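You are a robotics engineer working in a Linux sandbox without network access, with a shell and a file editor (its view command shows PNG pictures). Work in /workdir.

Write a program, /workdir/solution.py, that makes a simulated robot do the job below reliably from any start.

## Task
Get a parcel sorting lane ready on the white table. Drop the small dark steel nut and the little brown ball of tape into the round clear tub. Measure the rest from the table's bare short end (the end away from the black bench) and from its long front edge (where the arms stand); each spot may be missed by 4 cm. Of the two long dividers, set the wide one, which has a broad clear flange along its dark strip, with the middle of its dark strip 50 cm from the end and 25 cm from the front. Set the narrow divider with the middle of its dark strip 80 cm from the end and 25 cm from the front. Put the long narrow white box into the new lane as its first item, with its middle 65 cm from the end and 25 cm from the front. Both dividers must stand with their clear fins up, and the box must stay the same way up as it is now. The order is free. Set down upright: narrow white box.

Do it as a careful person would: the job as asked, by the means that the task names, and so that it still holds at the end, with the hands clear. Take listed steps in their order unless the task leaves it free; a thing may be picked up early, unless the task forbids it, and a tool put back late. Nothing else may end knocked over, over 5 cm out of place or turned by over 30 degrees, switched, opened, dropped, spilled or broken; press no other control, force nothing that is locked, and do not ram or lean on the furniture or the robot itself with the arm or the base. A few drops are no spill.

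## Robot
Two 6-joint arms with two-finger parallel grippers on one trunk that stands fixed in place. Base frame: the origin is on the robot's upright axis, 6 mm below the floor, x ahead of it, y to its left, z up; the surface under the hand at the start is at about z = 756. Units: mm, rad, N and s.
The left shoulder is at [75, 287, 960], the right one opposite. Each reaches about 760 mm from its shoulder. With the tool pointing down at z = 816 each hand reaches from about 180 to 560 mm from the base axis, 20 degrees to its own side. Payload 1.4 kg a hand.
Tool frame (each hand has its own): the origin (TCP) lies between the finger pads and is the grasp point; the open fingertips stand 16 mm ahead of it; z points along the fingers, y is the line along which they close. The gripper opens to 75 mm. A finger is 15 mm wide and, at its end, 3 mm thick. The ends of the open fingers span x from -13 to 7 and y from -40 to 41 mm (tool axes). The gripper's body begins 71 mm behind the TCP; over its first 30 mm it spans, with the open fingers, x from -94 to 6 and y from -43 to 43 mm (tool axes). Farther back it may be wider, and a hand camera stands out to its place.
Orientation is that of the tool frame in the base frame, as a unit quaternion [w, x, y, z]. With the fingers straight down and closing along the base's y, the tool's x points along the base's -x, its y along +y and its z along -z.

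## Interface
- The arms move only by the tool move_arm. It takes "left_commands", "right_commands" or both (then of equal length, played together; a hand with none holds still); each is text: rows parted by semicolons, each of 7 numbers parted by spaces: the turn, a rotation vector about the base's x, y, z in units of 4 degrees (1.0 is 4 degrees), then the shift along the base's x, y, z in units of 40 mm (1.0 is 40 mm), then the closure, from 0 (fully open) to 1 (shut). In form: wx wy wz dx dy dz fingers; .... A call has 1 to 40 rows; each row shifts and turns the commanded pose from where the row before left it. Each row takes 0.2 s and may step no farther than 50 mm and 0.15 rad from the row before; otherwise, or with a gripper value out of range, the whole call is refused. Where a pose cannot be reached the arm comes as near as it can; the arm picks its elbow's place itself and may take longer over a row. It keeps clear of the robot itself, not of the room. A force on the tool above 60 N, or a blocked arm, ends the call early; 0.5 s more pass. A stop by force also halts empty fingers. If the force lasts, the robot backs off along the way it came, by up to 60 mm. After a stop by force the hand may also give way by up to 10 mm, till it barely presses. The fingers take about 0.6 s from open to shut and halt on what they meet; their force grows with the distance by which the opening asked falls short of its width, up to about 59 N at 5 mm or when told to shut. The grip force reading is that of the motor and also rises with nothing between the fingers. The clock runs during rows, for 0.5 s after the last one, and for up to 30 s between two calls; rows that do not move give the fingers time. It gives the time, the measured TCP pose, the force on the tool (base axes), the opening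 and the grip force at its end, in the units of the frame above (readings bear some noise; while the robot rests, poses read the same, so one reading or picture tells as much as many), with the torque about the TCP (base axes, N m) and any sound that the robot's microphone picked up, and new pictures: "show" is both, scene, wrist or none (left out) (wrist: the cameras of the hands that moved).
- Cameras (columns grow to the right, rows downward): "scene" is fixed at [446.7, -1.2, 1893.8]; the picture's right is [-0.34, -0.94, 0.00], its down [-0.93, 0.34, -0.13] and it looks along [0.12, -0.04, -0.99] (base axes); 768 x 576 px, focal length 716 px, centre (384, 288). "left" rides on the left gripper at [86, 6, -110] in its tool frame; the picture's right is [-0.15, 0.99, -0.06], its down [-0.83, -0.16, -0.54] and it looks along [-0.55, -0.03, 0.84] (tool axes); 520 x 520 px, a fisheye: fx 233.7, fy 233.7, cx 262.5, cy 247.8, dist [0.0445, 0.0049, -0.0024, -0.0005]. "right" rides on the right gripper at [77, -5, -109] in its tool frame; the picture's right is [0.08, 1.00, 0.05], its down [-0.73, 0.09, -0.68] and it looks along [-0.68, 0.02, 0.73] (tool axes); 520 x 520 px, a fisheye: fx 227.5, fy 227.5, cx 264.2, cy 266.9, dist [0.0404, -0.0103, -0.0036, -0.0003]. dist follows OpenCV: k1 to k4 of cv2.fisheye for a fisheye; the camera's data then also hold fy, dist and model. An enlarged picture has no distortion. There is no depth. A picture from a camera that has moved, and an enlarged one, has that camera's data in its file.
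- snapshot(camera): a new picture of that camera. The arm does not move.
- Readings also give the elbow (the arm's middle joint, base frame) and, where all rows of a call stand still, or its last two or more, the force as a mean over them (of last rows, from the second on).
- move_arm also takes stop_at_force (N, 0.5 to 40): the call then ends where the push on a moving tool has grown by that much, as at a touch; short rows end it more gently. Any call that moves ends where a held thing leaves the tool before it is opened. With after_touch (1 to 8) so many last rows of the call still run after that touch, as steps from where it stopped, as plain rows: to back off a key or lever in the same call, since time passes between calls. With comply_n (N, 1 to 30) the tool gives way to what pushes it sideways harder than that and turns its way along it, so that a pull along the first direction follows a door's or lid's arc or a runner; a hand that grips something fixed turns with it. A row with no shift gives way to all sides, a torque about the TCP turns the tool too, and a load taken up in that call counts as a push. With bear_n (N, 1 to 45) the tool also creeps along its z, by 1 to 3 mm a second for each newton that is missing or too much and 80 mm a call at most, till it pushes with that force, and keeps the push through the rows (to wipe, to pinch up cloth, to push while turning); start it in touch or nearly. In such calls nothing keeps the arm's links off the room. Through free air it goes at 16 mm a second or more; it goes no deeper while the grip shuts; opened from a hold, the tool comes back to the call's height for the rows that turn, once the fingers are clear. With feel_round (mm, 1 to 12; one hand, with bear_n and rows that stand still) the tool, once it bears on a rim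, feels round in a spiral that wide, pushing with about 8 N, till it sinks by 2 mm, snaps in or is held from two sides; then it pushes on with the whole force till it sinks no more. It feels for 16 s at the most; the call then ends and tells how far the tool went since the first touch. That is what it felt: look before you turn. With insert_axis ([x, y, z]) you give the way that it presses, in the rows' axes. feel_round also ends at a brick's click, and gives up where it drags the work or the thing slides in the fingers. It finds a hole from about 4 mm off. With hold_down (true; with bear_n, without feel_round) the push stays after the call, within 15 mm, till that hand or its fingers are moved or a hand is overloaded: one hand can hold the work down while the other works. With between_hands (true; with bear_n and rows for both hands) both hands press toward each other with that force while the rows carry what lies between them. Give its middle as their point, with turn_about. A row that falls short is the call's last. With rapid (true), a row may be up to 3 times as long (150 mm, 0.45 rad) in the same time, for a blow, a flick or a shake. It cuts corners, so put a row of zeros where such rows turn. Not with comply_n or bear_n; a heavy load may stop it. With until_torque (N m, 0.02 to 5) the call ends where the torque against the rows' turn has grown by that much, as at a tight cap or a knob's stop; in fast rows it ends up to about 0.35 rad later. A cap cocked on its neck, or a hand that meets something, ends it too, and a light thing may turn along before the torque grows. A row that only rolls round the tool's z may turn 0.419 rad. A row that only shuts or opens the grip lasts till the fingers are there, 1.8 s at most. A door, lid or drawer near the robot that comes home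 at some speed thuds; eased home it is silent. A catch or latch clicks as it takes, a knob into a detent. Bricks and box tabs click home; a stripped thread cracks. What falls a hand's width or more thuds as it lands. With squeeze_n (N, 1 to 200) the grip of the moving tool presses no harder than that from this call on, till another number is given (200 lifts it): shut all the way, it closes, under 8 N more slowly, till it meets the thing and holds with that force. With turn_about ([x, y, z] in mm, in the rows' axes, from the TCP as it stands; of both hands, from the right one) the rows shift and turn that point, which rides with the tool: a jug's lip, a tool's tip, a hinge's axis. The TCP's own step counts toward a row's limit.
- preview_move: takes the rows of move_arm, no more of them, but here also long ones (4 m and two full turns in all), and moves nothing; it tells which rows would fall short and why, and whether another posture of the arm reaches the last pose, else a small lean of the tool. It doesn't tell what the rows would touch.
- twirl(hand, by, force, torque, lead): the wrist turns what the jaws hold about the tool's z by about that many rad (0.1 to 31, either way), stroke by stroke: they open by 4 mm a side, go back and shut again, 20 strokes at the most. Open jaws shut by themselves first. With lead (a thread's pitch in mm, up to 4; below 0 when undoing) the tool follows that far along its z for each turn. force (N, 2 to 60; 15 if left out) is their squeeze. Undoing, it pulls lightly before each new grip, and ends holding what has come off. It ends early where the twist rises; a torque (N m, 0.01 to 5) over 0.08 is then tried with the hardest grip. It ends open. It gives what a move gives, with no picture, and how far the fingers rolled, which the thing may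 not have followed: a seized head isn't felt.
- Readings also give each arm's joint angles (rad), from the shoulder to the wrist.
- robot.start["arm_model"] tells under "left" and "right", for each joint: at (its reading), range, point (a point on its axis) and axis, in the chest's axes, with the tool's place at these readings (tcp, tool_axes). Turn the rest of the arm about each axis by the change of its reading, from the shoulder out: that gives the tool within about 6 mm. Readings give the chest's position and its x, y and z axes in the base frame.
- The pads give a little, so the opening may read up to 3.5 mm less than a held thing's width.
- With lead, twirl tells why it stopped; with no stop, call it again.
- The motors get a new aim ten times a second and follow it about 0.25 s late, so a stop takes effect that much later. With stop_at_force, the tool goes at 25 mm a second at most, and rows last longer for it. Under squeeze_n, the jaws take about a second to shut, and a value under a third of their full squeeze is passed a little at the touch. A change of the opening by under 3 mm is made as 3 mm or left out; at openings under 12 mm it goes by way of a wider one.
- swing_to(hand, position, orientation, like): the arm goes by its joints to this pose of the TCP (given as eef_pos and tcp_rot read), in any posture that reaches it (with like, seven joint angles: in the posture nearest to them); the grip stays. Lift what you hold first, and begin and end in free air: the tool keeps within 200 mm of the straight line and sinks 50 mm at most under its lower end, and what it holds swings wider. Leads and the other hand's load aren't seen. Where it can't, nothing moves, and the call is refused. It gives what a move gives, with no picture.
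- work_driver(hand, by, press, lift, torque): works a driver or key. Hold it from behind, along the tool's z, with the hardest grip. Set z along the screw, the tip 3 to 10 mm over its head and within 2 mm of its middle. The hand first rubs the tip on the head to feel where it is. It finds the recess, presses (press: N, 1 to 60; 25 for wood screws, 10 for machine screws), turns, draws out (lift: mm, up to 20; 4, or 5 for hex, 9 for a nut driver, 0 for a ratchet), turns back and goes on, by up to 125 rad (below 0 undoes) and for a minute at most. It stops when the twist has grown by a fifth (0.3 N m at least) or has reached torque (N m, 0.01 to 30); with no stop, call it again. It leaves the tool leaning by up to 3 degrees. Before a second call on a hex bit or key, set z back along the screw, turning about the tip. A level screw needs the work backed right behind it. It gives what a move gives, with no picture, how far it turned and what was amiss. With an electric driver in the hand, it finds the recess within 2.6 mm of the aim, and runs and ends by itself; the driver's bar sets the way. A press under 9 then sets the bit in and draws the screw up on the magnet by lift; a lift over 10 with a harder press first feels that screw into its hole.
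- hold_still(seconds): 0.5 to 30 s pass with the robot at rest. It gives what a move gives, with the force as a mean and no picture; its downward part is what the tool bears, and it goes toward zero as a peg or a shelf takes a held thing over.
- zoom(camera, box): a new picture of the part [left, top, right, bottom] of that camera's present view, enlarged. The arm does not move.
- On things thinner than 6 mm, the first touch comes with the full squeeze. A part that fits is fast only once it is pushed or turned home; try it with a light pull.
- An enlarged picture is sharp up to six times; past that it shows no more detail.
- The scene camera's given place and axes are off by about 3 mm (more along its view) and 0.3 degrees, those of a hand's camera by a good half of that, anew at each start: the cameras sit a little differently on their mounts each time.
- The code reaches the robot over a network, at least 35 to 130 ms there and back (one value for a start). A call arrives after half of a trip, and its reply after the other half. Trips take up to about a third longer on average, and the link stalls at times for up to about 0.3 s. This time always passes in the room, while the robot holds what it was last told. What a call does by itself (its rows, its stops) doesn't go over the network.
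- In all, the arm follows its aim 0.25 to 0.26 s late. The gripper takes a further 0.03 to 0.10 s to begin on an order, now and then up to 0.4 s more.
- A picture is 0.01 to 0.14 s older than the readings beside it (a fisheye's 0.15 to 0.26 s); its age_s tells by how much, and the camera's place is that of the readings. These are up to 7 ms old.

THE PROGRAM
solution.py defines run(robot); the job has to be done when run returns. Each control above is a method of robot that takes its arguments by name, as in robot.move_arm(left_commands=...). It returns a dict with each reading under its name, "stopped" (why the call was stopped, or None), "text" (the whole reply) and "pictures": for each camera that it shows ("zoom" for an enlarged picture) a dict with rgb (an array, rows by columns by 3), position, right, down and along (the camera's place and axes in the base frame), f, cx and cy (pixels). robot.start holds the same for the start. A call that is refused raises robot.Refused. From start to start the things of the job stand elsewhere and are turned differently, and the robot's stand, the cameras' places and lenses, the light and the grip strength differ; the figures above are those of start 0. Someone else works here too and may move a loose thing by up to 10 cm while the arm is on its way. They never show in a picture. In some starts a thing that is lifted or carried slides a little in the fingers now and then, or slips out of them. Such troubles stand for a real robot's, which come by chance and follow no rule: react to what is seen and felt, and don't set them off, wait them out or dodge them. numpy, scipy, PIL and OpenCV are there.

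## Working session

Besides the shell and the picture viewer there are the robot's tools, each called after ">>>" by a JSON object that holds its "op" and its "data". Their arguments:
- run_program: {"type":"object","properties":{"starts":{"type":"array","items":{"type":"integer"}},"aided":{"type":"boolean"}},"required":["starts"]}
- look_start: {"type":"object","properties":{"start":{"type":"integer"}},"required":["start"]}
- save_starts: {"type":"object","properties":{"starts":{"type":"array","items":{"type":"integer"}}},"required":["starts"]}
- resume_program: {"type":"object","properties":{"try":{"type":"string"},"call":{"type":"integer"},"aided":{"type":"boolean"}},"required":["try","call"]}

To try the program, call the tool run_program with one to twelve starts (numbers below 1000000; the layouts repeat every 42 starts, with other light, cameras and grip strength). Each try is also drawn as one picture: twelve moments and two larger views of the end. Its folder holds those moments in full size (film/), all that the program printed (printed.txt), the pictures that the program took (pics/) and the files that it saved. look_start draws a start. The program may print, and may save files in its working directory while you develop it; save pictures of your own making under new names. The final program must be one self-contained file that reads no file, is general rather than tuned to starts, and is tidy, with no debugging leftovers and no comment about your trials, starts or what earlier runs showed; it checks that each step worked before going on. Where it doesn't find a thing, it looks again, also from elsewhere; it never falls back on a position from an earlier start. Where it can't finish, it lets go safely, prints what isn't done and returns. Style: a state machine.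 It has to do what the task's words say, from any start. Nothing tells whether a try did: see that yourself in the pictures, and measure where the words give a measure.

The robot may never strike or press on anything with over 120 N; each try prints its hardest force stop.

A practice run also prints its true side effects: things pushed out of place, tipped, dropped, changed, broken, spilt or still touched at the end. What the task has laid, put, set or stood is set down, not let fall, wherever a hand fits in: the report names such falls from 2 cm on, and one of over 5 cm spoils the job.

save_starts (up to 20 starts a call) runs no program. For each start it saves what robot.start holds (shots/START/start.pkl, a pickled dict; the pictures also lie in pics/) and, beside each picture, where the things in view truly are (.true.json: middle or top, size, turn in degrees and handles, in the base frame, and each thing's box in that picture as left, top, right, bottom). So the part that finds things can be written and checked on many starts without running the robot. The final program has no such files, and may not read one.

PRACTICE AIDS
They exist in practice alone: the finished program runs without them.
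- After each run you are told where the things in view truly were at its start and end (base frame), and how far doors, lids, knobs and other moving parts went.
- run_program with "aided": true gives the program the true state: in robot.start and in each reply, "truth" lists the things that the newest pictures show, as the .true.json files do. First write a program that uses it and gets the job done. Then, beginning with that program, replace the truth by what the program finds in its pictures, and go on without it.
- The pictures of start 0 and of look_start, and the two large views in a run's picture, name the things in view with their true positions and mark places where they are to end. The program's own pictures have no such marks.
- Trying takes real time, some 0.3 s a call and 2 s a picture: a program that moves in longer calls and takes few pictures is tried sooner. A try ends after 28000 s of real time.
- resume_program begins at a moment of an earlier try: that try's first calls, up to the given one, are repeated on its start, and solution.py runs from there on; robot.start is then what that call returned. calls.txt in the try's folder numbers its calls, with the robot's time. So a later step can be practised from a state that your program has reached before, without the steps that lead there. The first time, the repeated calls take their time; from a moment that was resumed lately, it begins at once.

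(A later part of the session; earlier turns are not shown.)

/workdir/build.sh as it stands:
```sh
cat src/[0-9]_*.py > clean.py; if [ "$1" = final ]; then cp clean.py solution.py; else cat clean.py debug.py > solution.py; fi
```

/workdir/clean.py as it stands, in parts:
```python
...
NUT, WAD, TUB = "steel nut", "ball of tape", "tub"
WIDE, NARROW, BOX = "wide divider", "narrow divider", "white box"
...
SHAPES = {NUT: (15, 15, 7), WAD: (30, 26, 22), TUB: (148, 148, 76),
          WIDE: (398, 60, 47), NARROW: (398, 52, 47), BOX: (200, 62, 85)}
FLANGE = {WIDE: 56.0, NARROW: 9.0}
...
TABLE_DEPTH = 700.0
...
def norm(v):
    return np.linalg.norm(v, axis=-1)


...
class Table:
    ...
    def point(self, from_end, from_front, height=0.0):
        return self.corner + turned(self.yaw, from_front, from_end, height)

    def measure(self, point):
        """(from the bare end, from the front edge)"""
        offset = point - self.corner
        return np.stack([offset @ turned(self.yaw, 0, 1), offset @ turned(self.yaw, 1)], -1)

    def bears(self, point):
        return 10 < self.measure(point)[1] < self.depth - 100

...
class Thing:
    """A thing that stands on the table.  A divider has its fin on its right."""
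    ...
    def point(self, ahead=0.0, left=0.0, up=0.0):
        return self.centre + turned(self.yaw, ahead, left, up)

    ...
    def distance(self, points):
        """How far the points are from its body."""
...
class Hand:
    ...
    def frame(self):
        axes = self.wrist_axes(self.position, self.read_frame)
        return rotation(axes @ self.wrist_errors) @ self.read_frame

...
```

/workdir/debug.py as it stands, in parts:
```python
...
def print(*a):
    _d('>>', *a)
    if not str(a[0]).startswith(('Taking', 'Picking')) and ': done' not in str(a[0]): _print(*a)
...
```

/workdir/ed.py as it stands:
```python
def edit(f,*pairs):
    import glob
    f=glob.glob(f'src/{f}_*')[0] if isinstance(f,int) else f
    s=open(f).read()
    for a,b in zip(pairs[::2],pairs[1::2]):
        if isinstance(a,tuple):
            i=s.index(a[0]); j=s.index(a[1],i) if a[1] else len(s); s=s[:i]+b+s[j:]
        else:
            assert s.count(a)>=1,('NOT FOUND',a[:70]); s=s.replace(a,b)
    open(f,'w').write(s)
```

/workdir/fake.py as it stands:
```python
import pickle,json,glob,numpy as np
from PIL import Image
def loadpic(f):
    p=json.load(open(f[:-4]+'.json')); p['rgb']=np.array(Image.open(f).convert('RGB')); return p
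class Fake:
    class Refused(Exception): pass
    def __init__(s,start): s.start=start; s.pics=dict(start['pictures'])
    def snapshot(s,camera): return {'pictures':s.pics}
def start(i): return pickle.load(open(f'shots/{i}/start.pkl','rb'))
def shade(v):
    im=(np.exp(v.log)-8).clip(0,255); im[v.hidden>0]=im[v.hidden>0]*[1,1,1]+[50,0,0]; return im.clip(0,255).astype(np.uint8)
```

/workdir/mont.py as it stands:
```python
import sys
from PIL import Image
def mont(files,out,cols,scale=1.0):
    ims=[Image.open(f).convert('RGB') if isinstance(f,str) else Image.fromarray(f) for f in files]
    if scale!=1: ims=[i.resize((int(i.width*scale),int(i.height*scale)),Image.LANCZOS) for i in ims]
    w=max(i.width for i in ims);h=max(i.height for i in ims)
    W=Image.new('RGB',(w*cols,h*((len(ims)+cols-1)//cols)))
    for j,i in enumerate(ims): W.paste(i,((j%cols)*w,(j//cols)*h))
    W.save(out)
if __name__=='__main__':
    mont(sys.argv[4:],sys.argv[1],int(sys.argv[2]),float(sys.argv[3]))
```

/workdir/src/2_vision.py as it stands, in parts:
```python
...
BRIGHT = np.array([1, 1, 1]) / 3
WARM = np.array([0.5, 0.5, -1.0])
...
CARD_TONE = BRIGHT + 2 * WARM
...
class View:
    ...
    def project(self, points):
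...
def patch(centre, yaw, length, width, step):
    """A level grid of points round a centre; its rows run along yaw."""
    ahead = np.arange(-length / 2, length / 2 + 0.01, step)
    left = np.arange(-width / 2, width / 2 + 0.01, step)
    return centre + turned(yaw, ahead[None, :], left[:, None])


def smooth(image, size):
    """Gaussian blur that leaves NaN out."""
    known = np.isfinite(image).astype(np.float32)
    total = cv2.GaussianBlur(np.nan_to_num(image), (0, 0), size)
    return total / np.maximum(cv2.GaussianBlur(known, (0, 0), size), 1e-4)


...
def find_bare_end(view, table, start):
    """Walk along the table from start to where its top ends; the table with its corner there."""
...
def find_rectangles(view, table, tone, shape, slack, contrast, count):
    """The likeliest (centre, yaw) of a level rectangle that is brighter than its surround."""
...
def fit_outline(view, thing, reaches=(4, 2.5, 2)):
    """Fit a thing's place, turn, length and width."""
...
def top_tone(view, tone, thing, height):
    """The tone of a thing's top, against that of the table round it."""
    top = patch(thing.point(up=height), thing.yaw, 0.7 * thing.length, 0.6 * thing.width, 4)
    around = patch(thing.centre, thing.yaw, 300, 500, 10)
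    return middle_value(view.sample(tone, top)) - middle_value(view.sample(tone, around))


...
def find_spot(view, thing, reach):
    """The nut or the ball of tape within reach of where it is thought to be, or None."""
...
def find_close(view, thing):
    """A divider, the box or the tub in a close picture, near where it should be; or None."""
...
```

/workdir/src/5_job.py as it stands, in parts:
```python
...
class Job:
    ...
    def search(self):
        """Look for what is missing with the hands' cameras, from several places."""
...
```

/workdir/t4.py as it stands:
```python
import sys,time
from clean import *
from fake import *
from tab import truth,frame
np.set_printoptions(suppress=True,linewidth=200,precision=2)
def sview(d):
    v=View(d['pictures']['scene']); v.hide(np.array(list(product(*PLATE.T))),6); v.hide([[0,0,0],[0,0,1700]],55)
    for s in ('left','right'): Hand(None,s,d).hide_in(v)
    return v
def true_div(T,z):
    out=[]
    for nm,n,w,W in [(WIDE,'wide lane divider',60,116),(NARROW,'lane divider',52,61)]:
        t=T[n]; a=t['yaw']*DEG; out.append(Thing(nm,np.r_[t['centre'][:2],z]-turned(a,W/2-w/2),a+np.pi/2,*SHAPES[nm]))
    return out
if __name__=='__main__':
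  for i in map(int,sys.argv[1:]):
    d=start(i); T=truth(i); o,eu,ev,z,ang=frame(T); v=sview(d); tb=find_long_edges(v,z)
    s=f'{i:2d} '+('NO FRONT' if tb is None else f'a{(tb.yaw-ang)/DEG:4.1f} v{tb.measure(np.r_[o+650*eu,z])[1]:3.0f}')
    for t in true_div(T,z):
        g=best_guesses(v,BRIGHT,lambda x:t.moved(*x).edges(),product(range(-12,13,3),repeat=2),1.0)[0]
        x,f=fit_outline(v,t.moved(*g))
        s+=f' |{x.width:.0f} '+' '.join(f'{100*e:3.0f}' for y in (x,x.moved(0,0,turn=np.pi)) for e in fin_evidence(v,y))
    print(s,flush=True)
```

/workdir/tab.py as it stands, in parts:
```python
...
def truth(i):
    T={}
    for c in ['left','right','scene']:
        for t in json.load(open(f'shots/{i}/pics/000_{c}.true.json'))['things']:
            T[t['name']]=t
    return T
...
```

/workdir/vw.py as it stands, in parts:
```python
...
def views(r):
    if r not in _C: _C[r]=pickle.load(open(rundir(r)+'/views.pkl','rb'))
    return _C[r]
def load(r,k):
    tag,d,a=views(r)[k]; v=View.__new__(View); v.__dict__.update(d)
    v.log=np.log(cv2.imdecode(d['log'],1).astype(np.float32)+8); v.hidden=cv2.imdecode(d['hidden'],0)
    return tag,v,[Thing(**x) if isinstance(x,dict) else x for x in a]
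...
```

View /workdir/view/a.png

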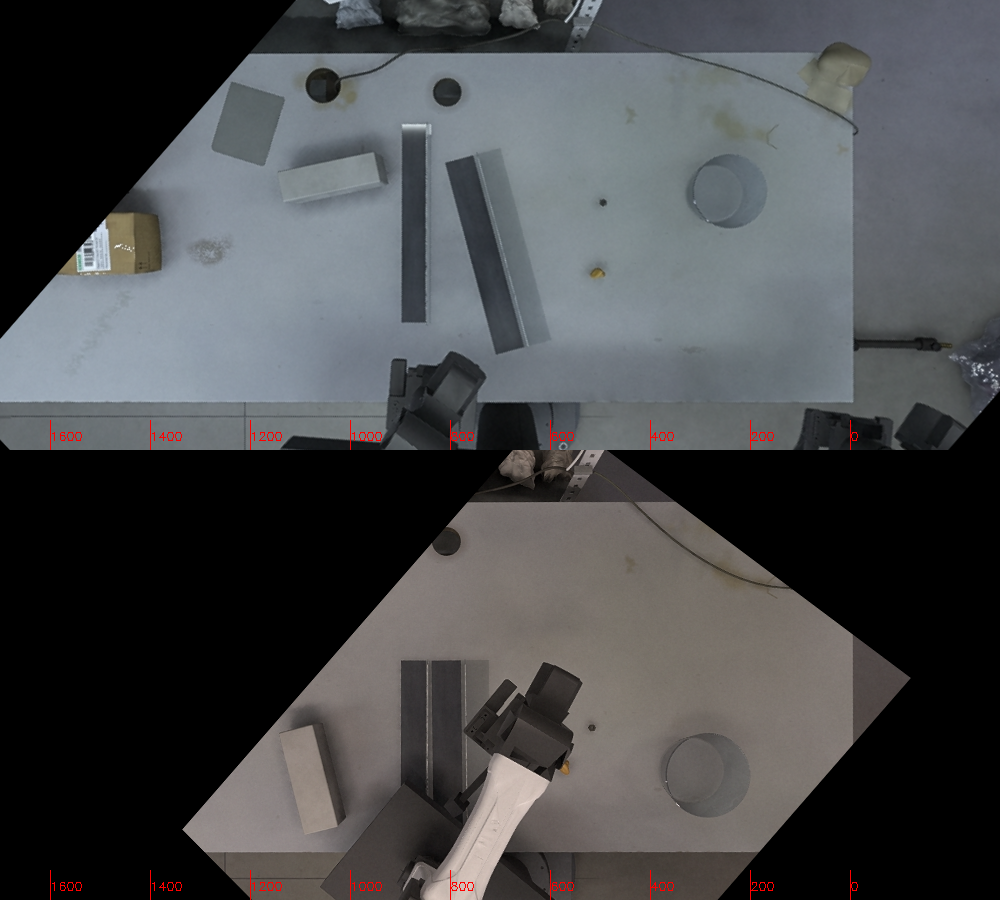

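```bash
cd /workdir && python - <<'E'
from ed import edit
edit(2,
'''        if (fit.support < 0.6 or fit.seen.mean() < 0.5 or not 50 < box.width < 74
                or not table.bears(box.centre)
                or any(other.distance(box.centre) < 15 for other in others)):
            continue
        score = fit.matched.mean() * min(top_tone(view, CARD_TONE, box, box.height), 0.25)
''','''        brown = top_tone(view, WARM, box, box.height) > 0.22
        if (fit.support < 0.6 or fit.seen.mean() < 0.5 or not 49 < box.width < 74 or brown
                or not table.bears(box.centre)
                or any(other.distance(box.centre) < 5 for other in others)):
            continue
        score = fit.matched.mean() ** 3 * min(top_tone(view, CARD_TONE, box, box.height), 0.2)
''')
E
sh build.sh; cat > t12.py <<'E'
from t4 import *
from multiprocessing import Pool
def one(i):
    v=sview(start(i)); T=truth(i); o,eu,ev,z,ang=frame(T); tb=Table(np.r_[o,z],ang); oth=true_div(T,z)
    s=f'{i:2d}'; c=T['narrow white box']['centre'][:2]; tr=[];fa=[]
    for centre, yaw in find_rectangles(v, tb, CARD_TONE, SHAPES[BOX], (1, 4), 0.12, 8):
        box, fit = fit_outline(v, Thing(BOX, centre, yaw, *SHAPES[BOX]), (6, 4, 2.5, 2))
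        if fit.support < 0.6 or fit.seen.mean() < 0.5 or not 49 < box.width < 74 or not tb.bears(box.centre) or any(x.distance(box.centre)<5 for x in oth): continue
        r=(fit.support,fit.matched.mean(),top_tone(v,CARD_TONE,box,85),top_tone(v,WARM,box,85),*tb.measure(box.centre))
        if r[2]>0: (tr if norm(box.centre[:2]-c)<25 else fa).append(r)
    return i,tr,fa
R=Pool(8).map(one,range(52))
A=np.array([max(tr,key=lambda r:r[1]) for i,tr,fa in R if tr]); print('missing',[i for i,tr,fa in R if not tr]); print(np.percentile(A[:,:4],[0,5,50,95,100],axis=0))
for i,tr,fa in R:
    for r in fa: print(i,np.array(r))
E
nproc; time python t12.py
```

```text
2
missing []
[[0.67 0.58 0.05 0.04]
 [0.91 0.68 0.09 0.04]
 [1.   1.   0.19 0.05]
 [1.   1.   0.29 0.06]
 [1.   1.   0.4  0.06]]
3 [   0.82    0.43    0.64    0.44 1421.65  369.33]
3 [   0.82    0.43    0.24    0.02 1496.41  292.27]
7 [   0.79    0.44    0.6     0.41 1406.07  362.14]
10 [  0.68   0.68   0.03   0.   822.05 427.71]
13 [   0.84    0.49    0.21    0.41 1425.2   506.88]
20 [  0.62   0.62   0.05   0.   816.16 457.44]
20 [  0.62   0.62   0.    -0.   811.07 249.96]
25 [   0.86    0.64    0.09    0.4  1415.54  520.62]
25 [  0.63   0.63   0.01  -0.01 794.78 243.64]
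25 [   0.66    0.54    0.3     0.12 1547.87  434.7 ]
25 [   0.86    0.5     0.46    0.37 1515.46  283.91]
25 [   0.64    0.64    0.27    0.39 1436.78  352.72]
30 [   0.79    0.77    0.12    0.37 1403.07  507.62]
36 [   0.74    0.74    0.11    0.37 1406.89  511.05]
36 [   0.75    0.51    0.56    0.37 1413.26  281.52]
36 [   0.64    0.64    0.6     0.38 1407.04  372.79]
36 [   0.77    0.51    0.11    0.33 1474.62  434.57]
37 [   0.71    0.65    0.2     0.39 1413.18  502.38]
40 [  0.71   0.63   0.02  -0.01 855.99 213.61]
40 [   0.68    0.56    0.2     0.33 1495.27  427.33]
40 [   0.69    0.4     0.22    0.15 1518.91  348.19]
42 [   0.88    0.5     0.35   -0.02 1471.28  290.78]
46 [  0.76   0.42   0.07   0.06 577.68  15.  ]
47 [  0.71   0.71   0.04  -0.01 826.7  278.5 ]
50 [   0.76    0.76    0.06    0.36 1420.55  512.28]
50 [   0.65    0.48    0.49    0.34 1398.24  315.98]
50 [   0.65    0.39    0.39    0.29 1365.28  265.4 ]
real	0m41.213s
user	1m19.074s
sys	0m1.654s
```

```bash
cd /workdir && python - <<'E'
from ed import edit
edit(1,
'''TABLE_DEPTH = 700.0
''','''TABLE_DEPTH = 700.0
WORK_LENGTH = 1260.0        # how far from the bare end things are looked for
''',
'''    depth: float = TABLE_DEPTH

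''','''    depth: float = TABLE_DEPTH
    end_found: bool = False     # till then, the corner is anywhere on the front edge

''',
'''        return 10 < self.measure(point)[1] < self.depth - 100
''','''        from_end, from_front = self.measure(point)
        return 10 < from_front < self.depth - 100 and (0 < from_end < WORK_LENGTH or not self.end_found)
''')
edit(2,
'''        brown = top_tone(view, WARM, box, box.height) > 0.22
        if (fit.support < 0.6 or fit.seen.mean() < 0.5 or not 49 < box.width < 74 or brown
                or not table.bears(box.centre)
''','''        creamy = 0.012 < top_tone(view, WARM, box, box.height) < 0.15   # the table is greyer
        if (fit.support < 0.6 or fit.seen.mean() < 0.5 or not 49 < box.width < 74
                or not creamy or not table.bears(box.centre)
''',
'''    """The table with its front edge in place, but its corner anywhere along it."""
''','''    """The table, by its front and back edge; or None."""
''',
'return replace(table, corner=table.point(end, 0))','return replace(table, corner=table.point(end, 0), end_found=True)')
edit(5,'        self.end_found = False\n','',
'''        table = find_bare_end(view, self.table, start - 150)
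        self.table, self.end_found = table or self.table, table is not None
''','''        self.table = find_bare_end(view, self.table, start - 150) or self.table
''','self.end_found','self.table.end_found')
E
sh build.sh; cat > t13.py <<'E'
from vw import *
import os,re
out=[];ims=[]
for d in sorted(glob.glob('runs/0*_start*')):
    if not os.path.exists(d+'/views.pkl') or d[5:8]<sys.argv[1]: continue
    r=d[5:].replace('_start','_')
    s=''
    for k,(tag,_,a) in enumerate(views(r)):
        if tag=='spot' and a[0]['name']==NUT:
            _,v,a=load(r,k); f=find_spot(v,*a); t=a[0]
            P=patch(t.point(up=3.5),0.,80,80,80/129.)
            im=cv2.remap(shade(v),v.project(P).astype(np.float32),None,cv2.INTER_LINEAR); im=(im*(135/np.percentile(im,70))).clip(0,255).astype(np.uint8)
            if f: cv2.circle(im,tuple(((f.centre-t.centre)[:2]*129/80+64.5).round().astype(int).tolist()),2,(0,255,0),-1)
            cv2.putText(im,f'{r}:{k}',(2,10),0,0.35,(255,255,0)); ims.append(im)
mont(ims[:70],'view/a.png',10); print(len(ims))
E
python t13.py 008
```

```text
45
```

View /workdir/view/a.png

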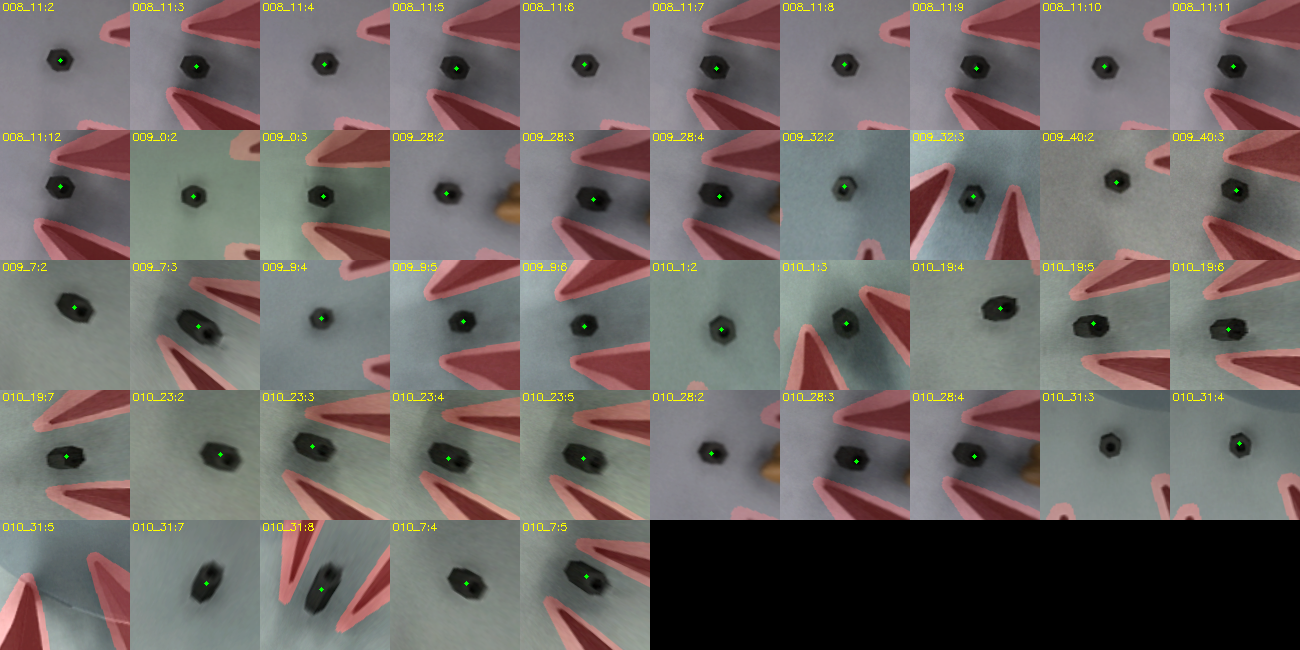

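```bash
cd /workdir && grep -n "" runs/010_start31/log.txt | sed -n '/ table /,/Picking up the ball/p' | grep -v "follow . [0-9]* .*err.*XX" | cut -c1-150 | grep -v nudge | head -50; python - <<'E'
from vw import *
mont([shade(load('010_31',k)[1]) for k in (4,5,7)],'view/a.png',3,0.8)
E
```

```text
11: table [ 165.5 -751.7  739. ] -5.78 694 True
12:  again narrow divider [-6.9  1.1  0. ] ['62/63'] [v2]
13: survey 34.1 wide [720. 309.]11 narro[881. 348.]-0 white[1040.  340.]106 tub[361. 380.]6 ball [508. 240.]6 steel[471. 351.]6 tub:[]
14:>> Picking up the steel nut with the right hand.
15:   follow r 8 [ 545.8 -318.3  929. ] err [0.1 0.9 4.5] [-0.   0.3 -0.4] w 42.0 F [3.2 0.9 1.6] 
16:   follow r 1 [ 561.8 -318.9  811. ] err [-0.3  1.7  1.7] [-0.4 -0.4  0.3] w 42.0 F [-3.9  0.2 -0.8] 
17:  spot steel nut None [v3]
18:>> PINCH: the hand's camera does not see the steel nut
19:   follow r 1 [ 561.  -316.6  887.7] err [14.7  3.  -0.1] [ 0.3 -3.4  0. ] w 42.0 F [-7.3  0.2 -1.4] 
20:   follow r 1 [ 535.7 -312.5  949. ] err [ -2.4  -3.2 -10.8] [-0.3  1.8  0.1] w 42.0 F [4.9 0.4 0.4] 
21:   follow r 8 [  44.5 -534.5  949. ] err [-13.5  -1.1   5.5] [ 0.2 -1.6  0.5] w 42.0 F [-1.5 -2.5  0.7] 
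22: survey 52.8 wide [720. 309.]11 narro[881. 348.]-0 white[1040.  340.]106 tub[361. 380.]6 ball [508. 240.]6 steel[471. 351.]6 tub:[]
23:>> Picking up the steel nut with the right hand.
24:   follow r 8 [ 545.8 -318.3  929. ] err [2.8 1.8 0.6] [ 0.3  0.1 -1.1] w 42.0 F [-7.  -0.9 -2.1] 
25:   follow r 1 [ 561.8 -318.9  811. ] err [-1.9  0.7  3.3] [-0.3  0.2  0.2] w 42.0 F [-7.2  0.8  0.3] 
26:  spot steel nut [ 3. -7.  0.] [v4]
27:   follow r 1 [ 561.8 -318.9  786. ] err [1.7 0.4 2.1] [-0.3 -0.2  0.1] w 42.0 F [-6.2  0.  -0.2] 
28:   follow r 1 [ 561.8 -318.9  764. ] err [-0.5 -0.5 -2.5] [ 0.1 -0.3 -0. ] w 42.0 F [-7.9  0.9  1.8] 
29:   follow r 1 [ 561.8 -318.9  756. ] err [-0.7 -0.1 -0.7] [ 0.1  0.  -0. ] w 42.0 F [-7.7 -0.9  0.9] 
35:  spot steel nut None [v5]
36:>> PINCH: the hand's camera does not see the steel nut
37:   follow r 1 [ 561.7 -319.5  830. ] err [ -2.9   0.2 -14.8] [-0.1  1.2  0. ] w 42.0 F [-0.2  0.4 -1.5] 
38:   follow r 1 [ 550.8 -319.   949. ] err [1.  0.4 0.3] [0.4 0.3 0.1] w 42.0 F [ 0.5  0.3 -1.4] 
39:   follow r 8 [  44.5 -534.5  949. ] err [ 2.9 -1.   6.7] [0.1 1.7 0.2] w 42.0 F [ 0.6  1.  -0.2] 
40:  again steel nut None ['56/60'] [v6]
41: survey 80.5 wide [720. 309.]11 narro[881. 348.]-0 white[1040.  340.]106 tub[361. 380.]6 ball [508. 240.]6 steel[461. 405.]6 tub:[]
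42:>> Picking up the steel nut with the right hand.
43:   follow r 8 [ 590.7 -284.4  929. ] err [-3.2  2.6  6.9] [ 0.7 -0.7  0.1] w 42.0 F [-7.5 -2.2 -2.4] 
44:   follow r 1 [ 590.7 -284.4  807.3] err [4.4 1.2 0.4] [ 0.  -0.4  0.1] w 42.0 F [-4.2 -0.6  3. ] 
45:   follow r 1 [ 590.7 -284.4  807.3] err [ 0.1 -0.5 -5.3] [-0.1  0.4 -0.1] w 42.0 F [ 1.4 -0.9 -0.3] 
46:  spot steel nut [ 7. -1.  0.] [v7]
47:   follow r 1 [ 611.3 -325.7  782.3] err [-4.6 -2.7  4. ] [-0.9  0.3 -0.4] w 42.0 F [-6.3  0.   1.4] 
48:   follow r 1 [ 611.3 -325.7  782.3] err [ 1.2 -0.3 -0.3] [-0.  -0.4 -0. ] w 42.0 F [-7.2 -0.7  1.1] 
49:   follow r 1 [ 611.3 -325.7  760.3] err [ 3.4 -0.4  3.8] [ 0.  -0.6 -0. ] w 42.0 F [-2.6 -0.1  1.4] 
50:   follow r 1 [ 611.3 -325.7  752.3] err [2.  0.8 4.9] [ 0.1 -0.3  0. ] w 41.8 F [-9.  -0.4  4.1] 
56:  spot steel nut [-2.  3.  0.] [v8]
57:   fingers 0 -> 13.0 18.2 [ 619.6 -328.4  755.8]
58:   follow r 1 [ 597.9 -286.5  810.8] err [ -7.8  -1.6 -20.8] [0.7 2.4 0.1] w 13.0 F [ 5.5  1.1 -0.6] 
59:   follow r 1 [ 590.1 -288.1  880. ] err [-2.3  0.1 -2.5] [-0.1  0.6  0.1] w 13.0 F [-2.7 -1.8 -2.1] 
60:   follow r 8 [ 574.4 -429.   880. ] err [-0.1  1.7 11.2] [ 0.4 -1.2 -0.7] w 13.0 F [-8.4  2.4 -2.2] 
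61:  close tub (([-0.2, -2.2,  1.1]), (0.1), (141.3)) ['51/52', '51/52', '51/52'] [v9]
62:   follow r 1 [ 574.4 -429.   855. ] err [2.  0.4 5.4] [ 0.4 -0.6 -0.2] w 12.8 F [0.5 0.4 2.3] 
63:   follow r 1 [ 574.4 -429.   840.8] err [ 1.4  0.3 -0.7] [ 0.  -0.2  0.1] w 12.8 F [0.3 0.2 1.8] 
64:   fingers 28.8 -> 28.8 0.0 [ 575.1 -428.9  838.2]
65:   follow r 1 [ 567.3 -427.   928.2] err [-1.1  0.2 -4.6] [-0.1  0.5 -0. ] w 28.8 F [-7.5  2.1 -3. ] 
66:   follow r 8 [  44.5 -534.5  949. ] err [ 0.1 -4.9 -1.9] [0.2 0.1 0.2] w 28.8 F [-0.1 -3.7  0.4] 
67: survey 120.1 wide [720. 309.]11 narro[881. 348.]-0 white[1040.  340.]106 tub[361. 380.]6 ball [508. 240.]6 tub:['steel nut']
68:>> Picking up the ball of tape with the right hand.
```

View /workdir/view/a.png

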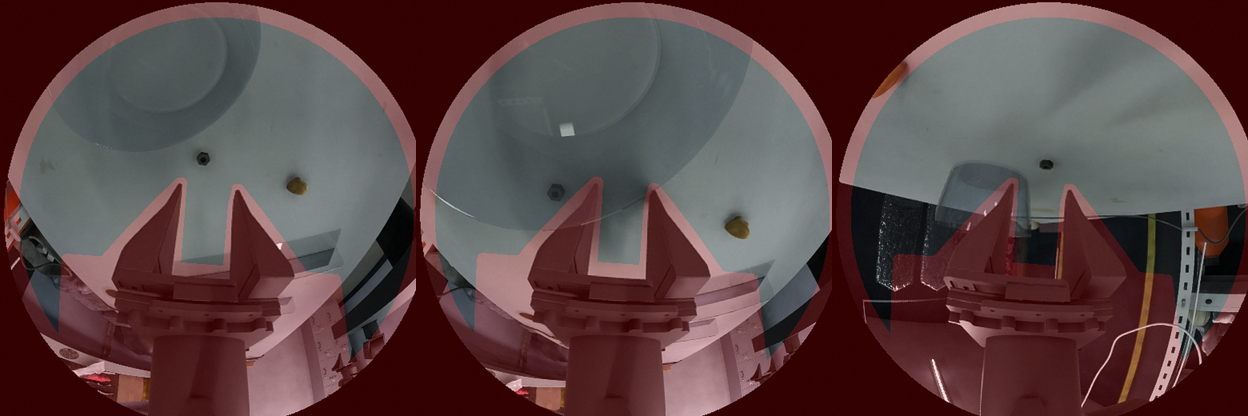

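```bash
cd /workdir && python - <<'E'
from ed import edit
edit(2,
'''    peak = smooth(image, 1.5)[norm(points - thing.centre) < reach].max()
    mask = image > max(0.25, peak * (0.4 if thing.name == WAD else 0.65))
''','''    body = np.sort(image[norm(points - thing.centre) < reach + 5])[-70]     # more than the nut's hole
    mask = image > max(0.25, body * (0.4 if thing.name == WAD else 0.7))
''')
E
sh build.sh; python t13.py 008; cat t11.py t10.py
```

```text
45
from vw import *
import clean,time
F=[]; f0=clean.fit_edges
def fe(*a,**k): F.append(f0(*a,**k)); return F[-1]
clean.fit_edges=fe
for nm in ['white','wide','narrow','tub']:
  for r in sys.argv[1:]:
    k=[k for k,x in enumerate(views(r)) if x[0]=='close' and x[2][0]['name'].startswith(nm)][0]
    _,v,a=load(r,k); s=''
    for d in [(0,0),(0,45),(0,-60),(60,60),(-70,-50),(70,0),(-70,0),(0,95)]:
        F.clear(); o=find_close(v,a[0].moved(*turned(a[0].yaw,*d))); b=max(F,key=lambda f:f.matched.sum()); s+=f' {b.support:.2f}'
    print(nm,r,s)
from vw import *
import clean,time
F=[]; f0=clean.fit_edges
def fe(*a,**k): F.append(f0(*a,**k)); return F[-1]
clean.fit_edges=fe
for r in sys.argv[2:]:
    for k,x in enumerate(views(r)):
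        if x[0]=='close' and x[2][0]['name'].startswith(sys.argv[1]):
            _,v,a=load(r,k); F.clear(); t0=time.time(); o=find_close(v,a[0]); b=max(F,key=lambda f:f.matched.sum())
            print(r,k,b.values*[1,1,1,57.3,1],f'{a[0].width+b.values[4]:.1f}',[int(f.matched.sum()) for f in F],b.seen.sum(),f'{time.time()-t0:.1f}s')
```

View /workdir/view/a.png

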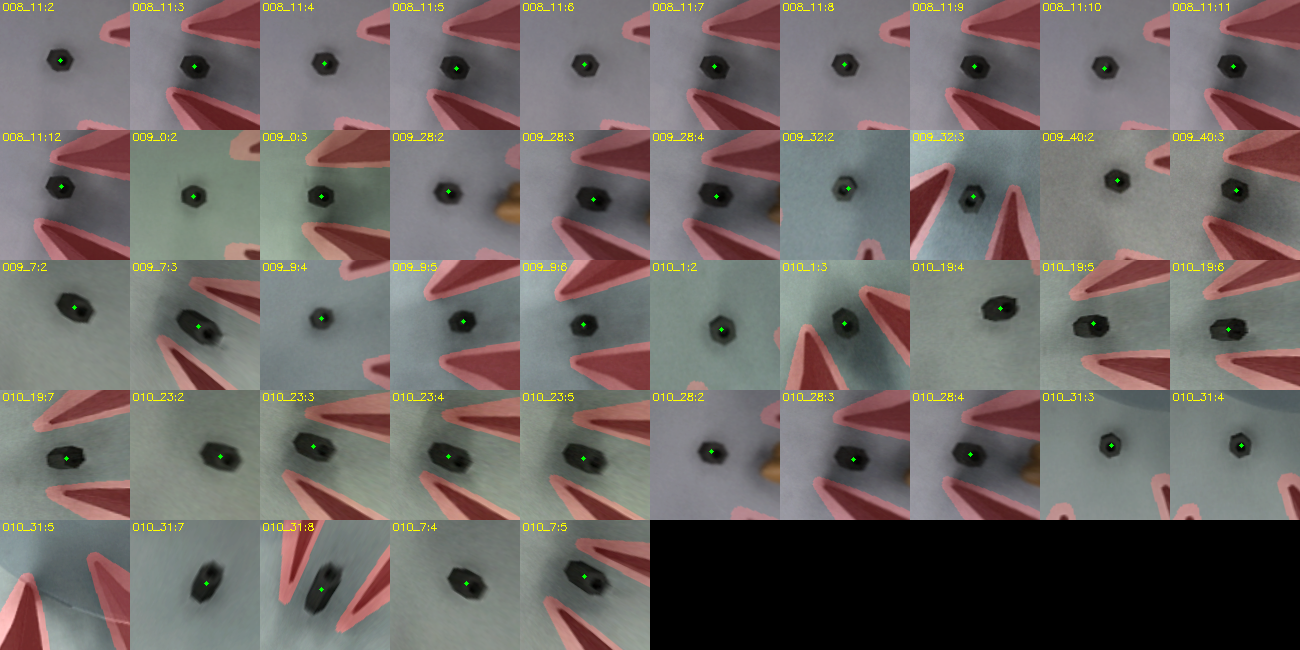

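```bash
cd /workdir && sed -i 's/if thing.name == WAD else 0.7))/if thing.name == WAD else 0.63))/' src/2_vision.py && sh build.sh && sed -n '155,162p;188,195p;215,222p' runs/010_start31/log.txt | cut -c1-120; python - <<'E'
import glob,re,numpy as np
F=[]
for f in glob.glob('runs/0[01][09]_*/log.txt'):
    for l in open(f):
        m=re.search(r'follow.* w ([\d.]+) F \[(.*?)\]',l)
        if m and float(m[1])>40 and (abs(float(m[1])-44.5)<1 or float(m[1])>74): F.append(float(m[2].split()[2]))
print(len(F),np.percentile(F,[0,1,50,90,99,100]))
from vw import *
for d in sorted(glob.glob('runs/0[01][09]_*')):
    r=d[5:].replace('_start','_'); s=''
    for k,x in enumerate(views(r)):
        if x[0]=='close' and x[2][0]['name'] in FLANGE:
            _,v,a=load(r,k); o=find_close(v,a[0]); s+=' %.2f'%top_tone(v,BRIGHT,o,2) if o else ' None'
    print(r,s)
E
```

```text
>> CARRY: the left arm was stopped: stopped in row 11 (left hand): the held thing left the tool; the commanded pose is n
   nudge -26.32613192924896 [348.3 232.6 825.7] F [-0.3  1.  14.7]
   nudge -5.0 [348.5 231.1 825.1] F [-1.9  1.4 15.7]
   nudge -5.0 [348.5 228.5 825.1] F [-1.8  2.5 19.4]
   nudge -5.0 [348.7 226.5 824.9] F [-1.6  2.  21.3]
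   nudge -5.0 [348.7 225.9 824.6] F [-1.2  1.2 22.8]
   nudge 19.899999999999977 [348.8 225.8 824.3] F [ 1.9  1.4 12.8]
   fingers 75.0 -> 75.0 0.0 [344.7 233.7 808.4]
>> CARRY: the left arm was stopped: stopped in row 9 (left hand): the held thing left the tool; the commanded pose is no
   nudge -52.226131929248936 [ 482.9 -146.5  834.3] F [-8.8 10.   4.5]
   nudge -5.0 [ 483.7 -147.6  834. ] F [-1.4  2.2  5.4]
   nudge -5.0 [ 485.4 -149.4  833.7] F [ 1.9 -2.3  5.9]
   nudge -5.0 [ 487.  -151.3  832.8] F [-1.7  2.1  7.3]
   nudge -5.0 [ 489.5 -154.4  832.3] F [-1.1  1.9  8.2]
   nudge 19.0 [ 486.3 -151.6  833.7] F [-5.   7.2  4.1]
   fingers 75.0 -> 74.4 0.1 [ 488.9 -158.6  842.4]
>> CARRY: the right arm was stopped: stopped in row 6 (right hand): the held thing left the tool; the commanded pose is 
   nudge -37.94173139466511 [ 484.3 -126.8  828.1] F [-3.9 -1.9  9.8]
   nudge -5.0 [ 484.3 -126.2  827.9] F [ 1.9  0.7 11.4]
   nudge -5.0 [ 484.5 -126.3  827.6] F [-0.8 -1.3 12.5]
   nudge -5.0 [ 484.5 -125.9  827.3] F [ 2.4  0.6 14.5]
   nudge -5.0 [ 484.7 -125.6  826.8] F [ 1.7  0.1 15.7]
   nudge 19.699999999999932 [ 484.5 -125.8  828.4] F [ 0.3  0.6 11.1]
   fingers 75.0 -> 74.6 0.0 [ 486.6 -120.1  830.3]
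658 [-4.9   -3.943  0.4    1.8    2.743  3.4  ]
009_0  -0.60 -0.69
009_28  -0.52 -0.72
009_32  -0.74 -0.69 -0.80 -0.83
009_40  -0.60 -0.72 -0.76 -0.76
009_7  -0.61 -0.79
009_9  -0.78 -0.79
010_1  -0.75 -0.76 -0.79
010_19  -0.65 -0.61 -0.79
010_23  -0.55 -0.60 -0.68 -0.72
010_28  -0.51 -0.76
010_31  -0.50 -0.73
010_7  -0.61 -0.74 -0.73
```

```bash
cd /workdir && for d in runs/009_* runs/010_*; do echo -n "${d:5}: "; grep -E "^  (spot|close tub)" $d/log.txt | sed -E "s/\[v[0-9]+\]//; s/\['[0-9/]+', '[0-9/]+', /[/; s/steel nut|ball of tape//; s/close tub/\bT/; s/ +/ /g; s/[(),']//g; s/spot//" | tr -d '\n' | cut -c1-260; echo; done
```

```text
009_start0:   [-1. 1. 0.]   [-1. 1. 0.]  bT [ 6.2 -6.5 -1.2] 0.0 144.4 [13/60]   [-2. -3. 0.]   [1. 1. 0.]  bT [ 8.9 -4.1 0.5] 0.0 144.5 [43/60] 

009_start28:   [-5. -1. 0.]   [5. 3. 0.]   [3. 1. 0.]  bT [ -3.8 -10.8 -1.7] 0.0 153.7 [47/50]   [-2. -3. 0.]   [-1. 2. 0.]  bT [-0.7 -9.4 -0.6] 0.0 154.0 [41/48] 

009_start32:   [ 0. -5. 0.]   [-1. 1. 0.]  bT [-1.3 -4.  -3.7] 0.0 157.5 [43/49]   [-1. -2. 0.]   [0. 2. 0.]   [ 1. -1. 0.]   [-1. 1. 0.]  bT [-0.6 -4.1 -2.6] 0.0 157.9 [42/49] 

009_start40:   [ 7. -8. 0.]   [ 1. -3. 0.]  bT [16.  -4.5 4.5] 0.0 156.0 [45/51]   [-2. 11. 0.]   [-4. -1. 0.]   [0. 0. 0.]  bT [ 18.8 -14.1 0.9] 0.0 155.0 [44/51] 

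009_start7:   [ 6. -11. 0.]   [2. 1. 0.]  bT None [10/60]  bT None [12/60]  bT None [15/60]   [-8. -4. 0.]   [3. 4. 0.]  bT None [15/60]  bT None [13/60]  bT None [15/60] 

009_start9:   [-2. -4. 0.]   [ 5. -2. 0.]   [0. 1. 0.]  bT [-1.5 -3.5 5.7] 0.0 159.6 [37/53]   [-4. 0. 0.]   [4. 0. 0.]   [1. 0. 0.]  bT [-2.6 -3.3 5.6] 0.0 159.5 [42/54] 

010_start1:   [4. 3. 0.]   [ 1. -1. 0.]  bT [-4.8 14.9 -5.6] 0.0 146.2 [46/50]   [-8. 10. 0.]   [1. 0. 0.]  bT [ 2.  4.8 -6. ] 0.0 145.7 [42/49] 

010_start19:   [ 16. -10. 0.]   [-7. -1. 0.]   [-4. 3. 0.]   [1. 1. 0.]  bT None [14/60]  bT None [13/58]  bT None [11/60]   [-2. 7. 0.]   [2. 5. 0.]  bT None [10/60]  bT None [11/60]  bT None [11/53] 

010_start23:   [16. 0. 0.]   [-8. -5. 0.]   [-4. 2. 0.]   [-1. 2. 0.]  bT [ 7.9 -13.  -8.8] 0.1 147.9 [48/54]   [-7. 0. 0.]   [-1. 5. 0.]  bT [ 12.8 -14.7 -4.5] -0.0 147.4 [39/49] 

010_start28:   [-2. -1. 0.]   [7. 4. 0.]   [0. 1. 0.]  bT [ -3.  -10.3 -4.5] 0.2 156.1 [46/49]   [-2. -3. 0.]   [1. 1. 0.]   [-1. 1. 0.]  bT [-0.6 -8.8 -4. ] 0.2 156.3 [42/47] 

010_start31:   None   [ 3. -7. 0.]   None   [ 7. -1. 0.]   [-2. 3. 0.]  bT [-0.2 -2.2 1.1] 0.1 141.3 [51/52]   [-7. 0. 0.]   [2. 3. 0.]   [-1. 0. 0.]  bT [ 5.8 -4.6 3.6] 0.1 141.3 [50/52] 

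010_start7:   [ 7. -1. 0.]   [ 1. -5. 0.]  bT [ -2.3 -14.5 9.1] 0.0 138.4 [49/60]   [-7. -2. 0.]   [2. 4. 0.]  bT None [14/60]  bT None [11/60]  bT None [14/60] 
```

```bash
cd /workdir && for r in 010_start19 010_start7 009_start40; do grep -E "close tub|calib" runs/$r/log.txt | sed -E "s/\['.*'\]//" | cut -c1-110 | tr '\n' ';'; echo; done; python vw.py 010_19:8,13 010_7:6,9 009_40:4,8
```

```text
  calib left True [ 1.1 -3.9 -1.1] [-5.2 -4.5 11.3]  [v0];  calib right False [0. 0. 0.] [0. 0. 0.]  [v1];  calib right False [0. 0. 0.] [0. 0. 0.]  [v2];  calib right True [ 6.   0.2 -0.7] [-3.3 -9.3 -3.6]  [v3];  close tub None  [v8];  close tub None  [v9];  close tub None  [v10];  close tub None  [v13];  close tub None  [v14];  close tub None  [v15];
  calib left True [-2.1  4.2 -1.3] [-1.4 12.  -0.3]  [v0];  calib right False [0. 0. 0.] [0. 0. 0.]  [v1];  calib right False [0. 0. 0.] [0. 0. 0.]  [v2];  calib right True [3.7 0.1 2.8] [ -0.9 -14.9  -0.3]  [v3];  close tub (([ -2.3, -14.5,   9.1]), (0.0), (138.4))  [v6];  close tub None  [v9];  close tub None  [v10];  close tub None  [v11];
  calib left True [-0.4  0.3  1.2] [-1.9  3.2  0.1]  [v0];  calib right True [ 6.6 -0.2  3.2] [  0.1 -20.7  -0.9]  [v1];  close tub (([16. , -4.5,  4.5]), (0.0), (156.0))  [v4];  close tub (([ 18.8, -14.1,   0.9]), (0.0), (155.0))  [v8];
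```

View /workdir/view/a.png

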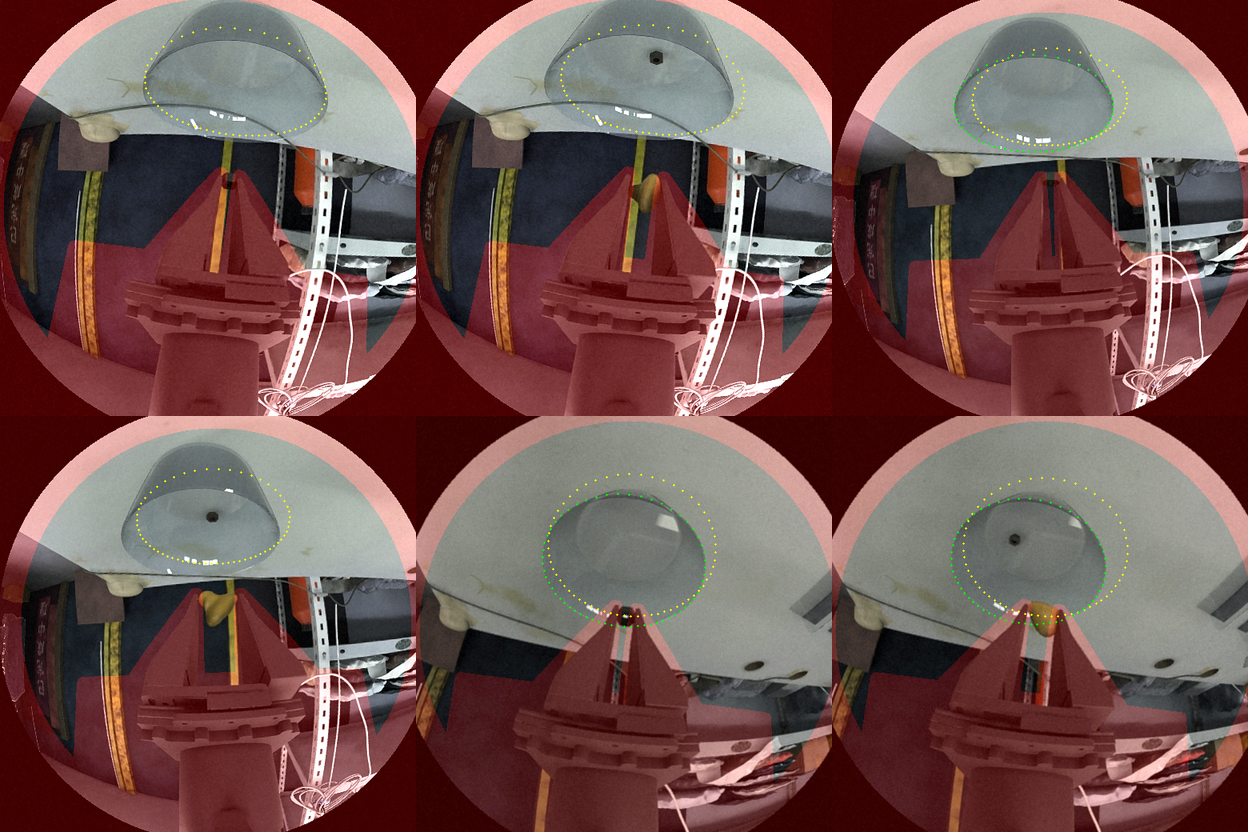

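```bash
cd /workdir && grep -H calib runs/009_*/log.txt runs/010_*/log.txt | sed -E "s/runs.|.log.txt|start|calib|'//g; s/ +/ /g" | cut -c1-130 | grep -v "^009_7\|^009_28"; python vw.py 010_19:1,2,3 010_7:1,2,3
```

```text
009_0: left True [ 1.2 -0.3 -1.7] [2.7 5.7 0.4] [101/101, 101/101, 101/101, 101/101, 101/101, 101/101] [v0]
009_0: right True [-0.8 2.4 -0.4] [-0.2 2. -1. ] [92/92, 92/92, 92/92, 92/92, 92/92, 62/89] [v1]
009_32: left True [-0.3 0.5 0.9] [-1.3 -0.4 3.5] [85/99, 84/99, 84/99, 70/91, 85/99, 88/99] [v0]
009_32: right True [-0.6 -1.1 0.9] [ 0.1 -5.2 3.9] [81/85, 81/85, 81/85, 81/85, 81/85, 81/85] [v1]
009_40: left True [-0.4 0.3 1.2] [-1.9 3.2 0.1] [119/119, 119/119, 119/119, 119/119, 119/119, 119/119] [v0]
009_40: right True [ 6.6 -0.2 3.2] [ 0.1 -20.7 -0.9] [125/125, 125/125, 125/125, 125/125, 125/125, 125/125] [v1]
009_9: left True [ 3.9 -0.4 -0. ] [ 9.9 -6.6 0.5] [83/85, 83/87, 83/88, 85/88, 84/88, 81/83] [v0]
009_9: right False [0. 0. 0.] [0. 0. 0.] [18/20, 17/21, 19/21, 18/20, 18/20, 20/34] [v1]
009_9: right False [0. 0. 0.] [0. 0. 0.] [23/23, 23/23, 22/22, 23/23, 14/14, 23/23] [v2]
009_9: right False [0. 0. 0.] [0. 0. 0.] [21/72, 15/71, 54/54, 54/54, 54/54, 27/62] [v3]
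010_1: left True [-1.2 1.1 -1.1] [ 2.8 -3.3 5.3] [84/88, 85/89, 87/90, 87/90, 84/88, 84/88] [v0]
010_1: right True [-5. 0. 0.4] [ 2.5 9.3 11.1] [97/102, 92/100, 94/99, 96/100, 91/99, 95/100] [v1]
010_19: left True [ 1.1 -3.9 -1.1] [-5.2 -4.5 11.3] [88/134, 86/133, 80/133, 50/169, 50/158, 59/158] [v0]
010_19: right False [0. 0. 0.] [0. 0. 0.] [67/134, 74/149, 75/134, 72/136, 83/138, 53/125] [v1]
010_19: right False [0. 0. 0.] [0. 0. 0.] [75/126, 25/89, 29/94, 68/124, 49/107, 26/89] [v2]
010_19: right True [ 6. 0.2 -0.7] [-3.3 -9.3 -3.6] [85/92, 84/92, 84/92, 85/92, 82/96, 82/96] [v3]
010_23: left True [ 0.3 -2.4 2.8] [ 2. -8.1 11. ] [113/152, 113/153, 101/154, 124/147, 119/147, 88/147] [v0]
010_23: right True [3.9 2. 0.3] [ 6.5 -15. 4.5] [151/183, 151/183, 151/183, 151/183, 137/183, 151/183] [v1]
010_28: left True [ 1.9 -1.3 3.3] [ -3.1 -10.4 15.4] [105/143, 104/142, 100/143, 103/138, 104/146, 100/142] [v0]
010_28: right True [1. 1.8 0.3] [ 4.3 -2.2 0.2] [130/161, 132/162, 134/163, 130/162, 130/162, 134/163] [v1]
010_31: left True [-5.4 0.5 -0.9] [ 3.1 -17.9 17.2] [93/167, 107/165, 91/165, 129/163, 106/181, 81/166] [v0]
010_31: right True [ 1.7 1.2 -2.3] [ 5.2 -12.5 4.8] [110/136, 110/136, 110/136, 86/143, 80/145, 109/136] [v1]
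010_7: left True [-2.1 4.2 -1.3] [-1.4 12. -0.3] [117/178, 114/181, 115/181, 121/180, 126/180, 124/180] [v0]
010_7: right False [0. 0. 0.] [0. 0. 0.] [79/144, 77/133, 82/134, 81/145, 80/145, 73/131] [v1]
010_7: right False [0. 0. 0.] [0. 0. 0.] [76/119, 80/150, 79/149, 76/123, 77/119, 76/149] [v2]
010_7: right True [3.7 0.1 2.8] [ -0.9 -14.9 -0.3] [106/123, 106/123, 101/137, 105/123, 106/123, 106/123] [v3]
```

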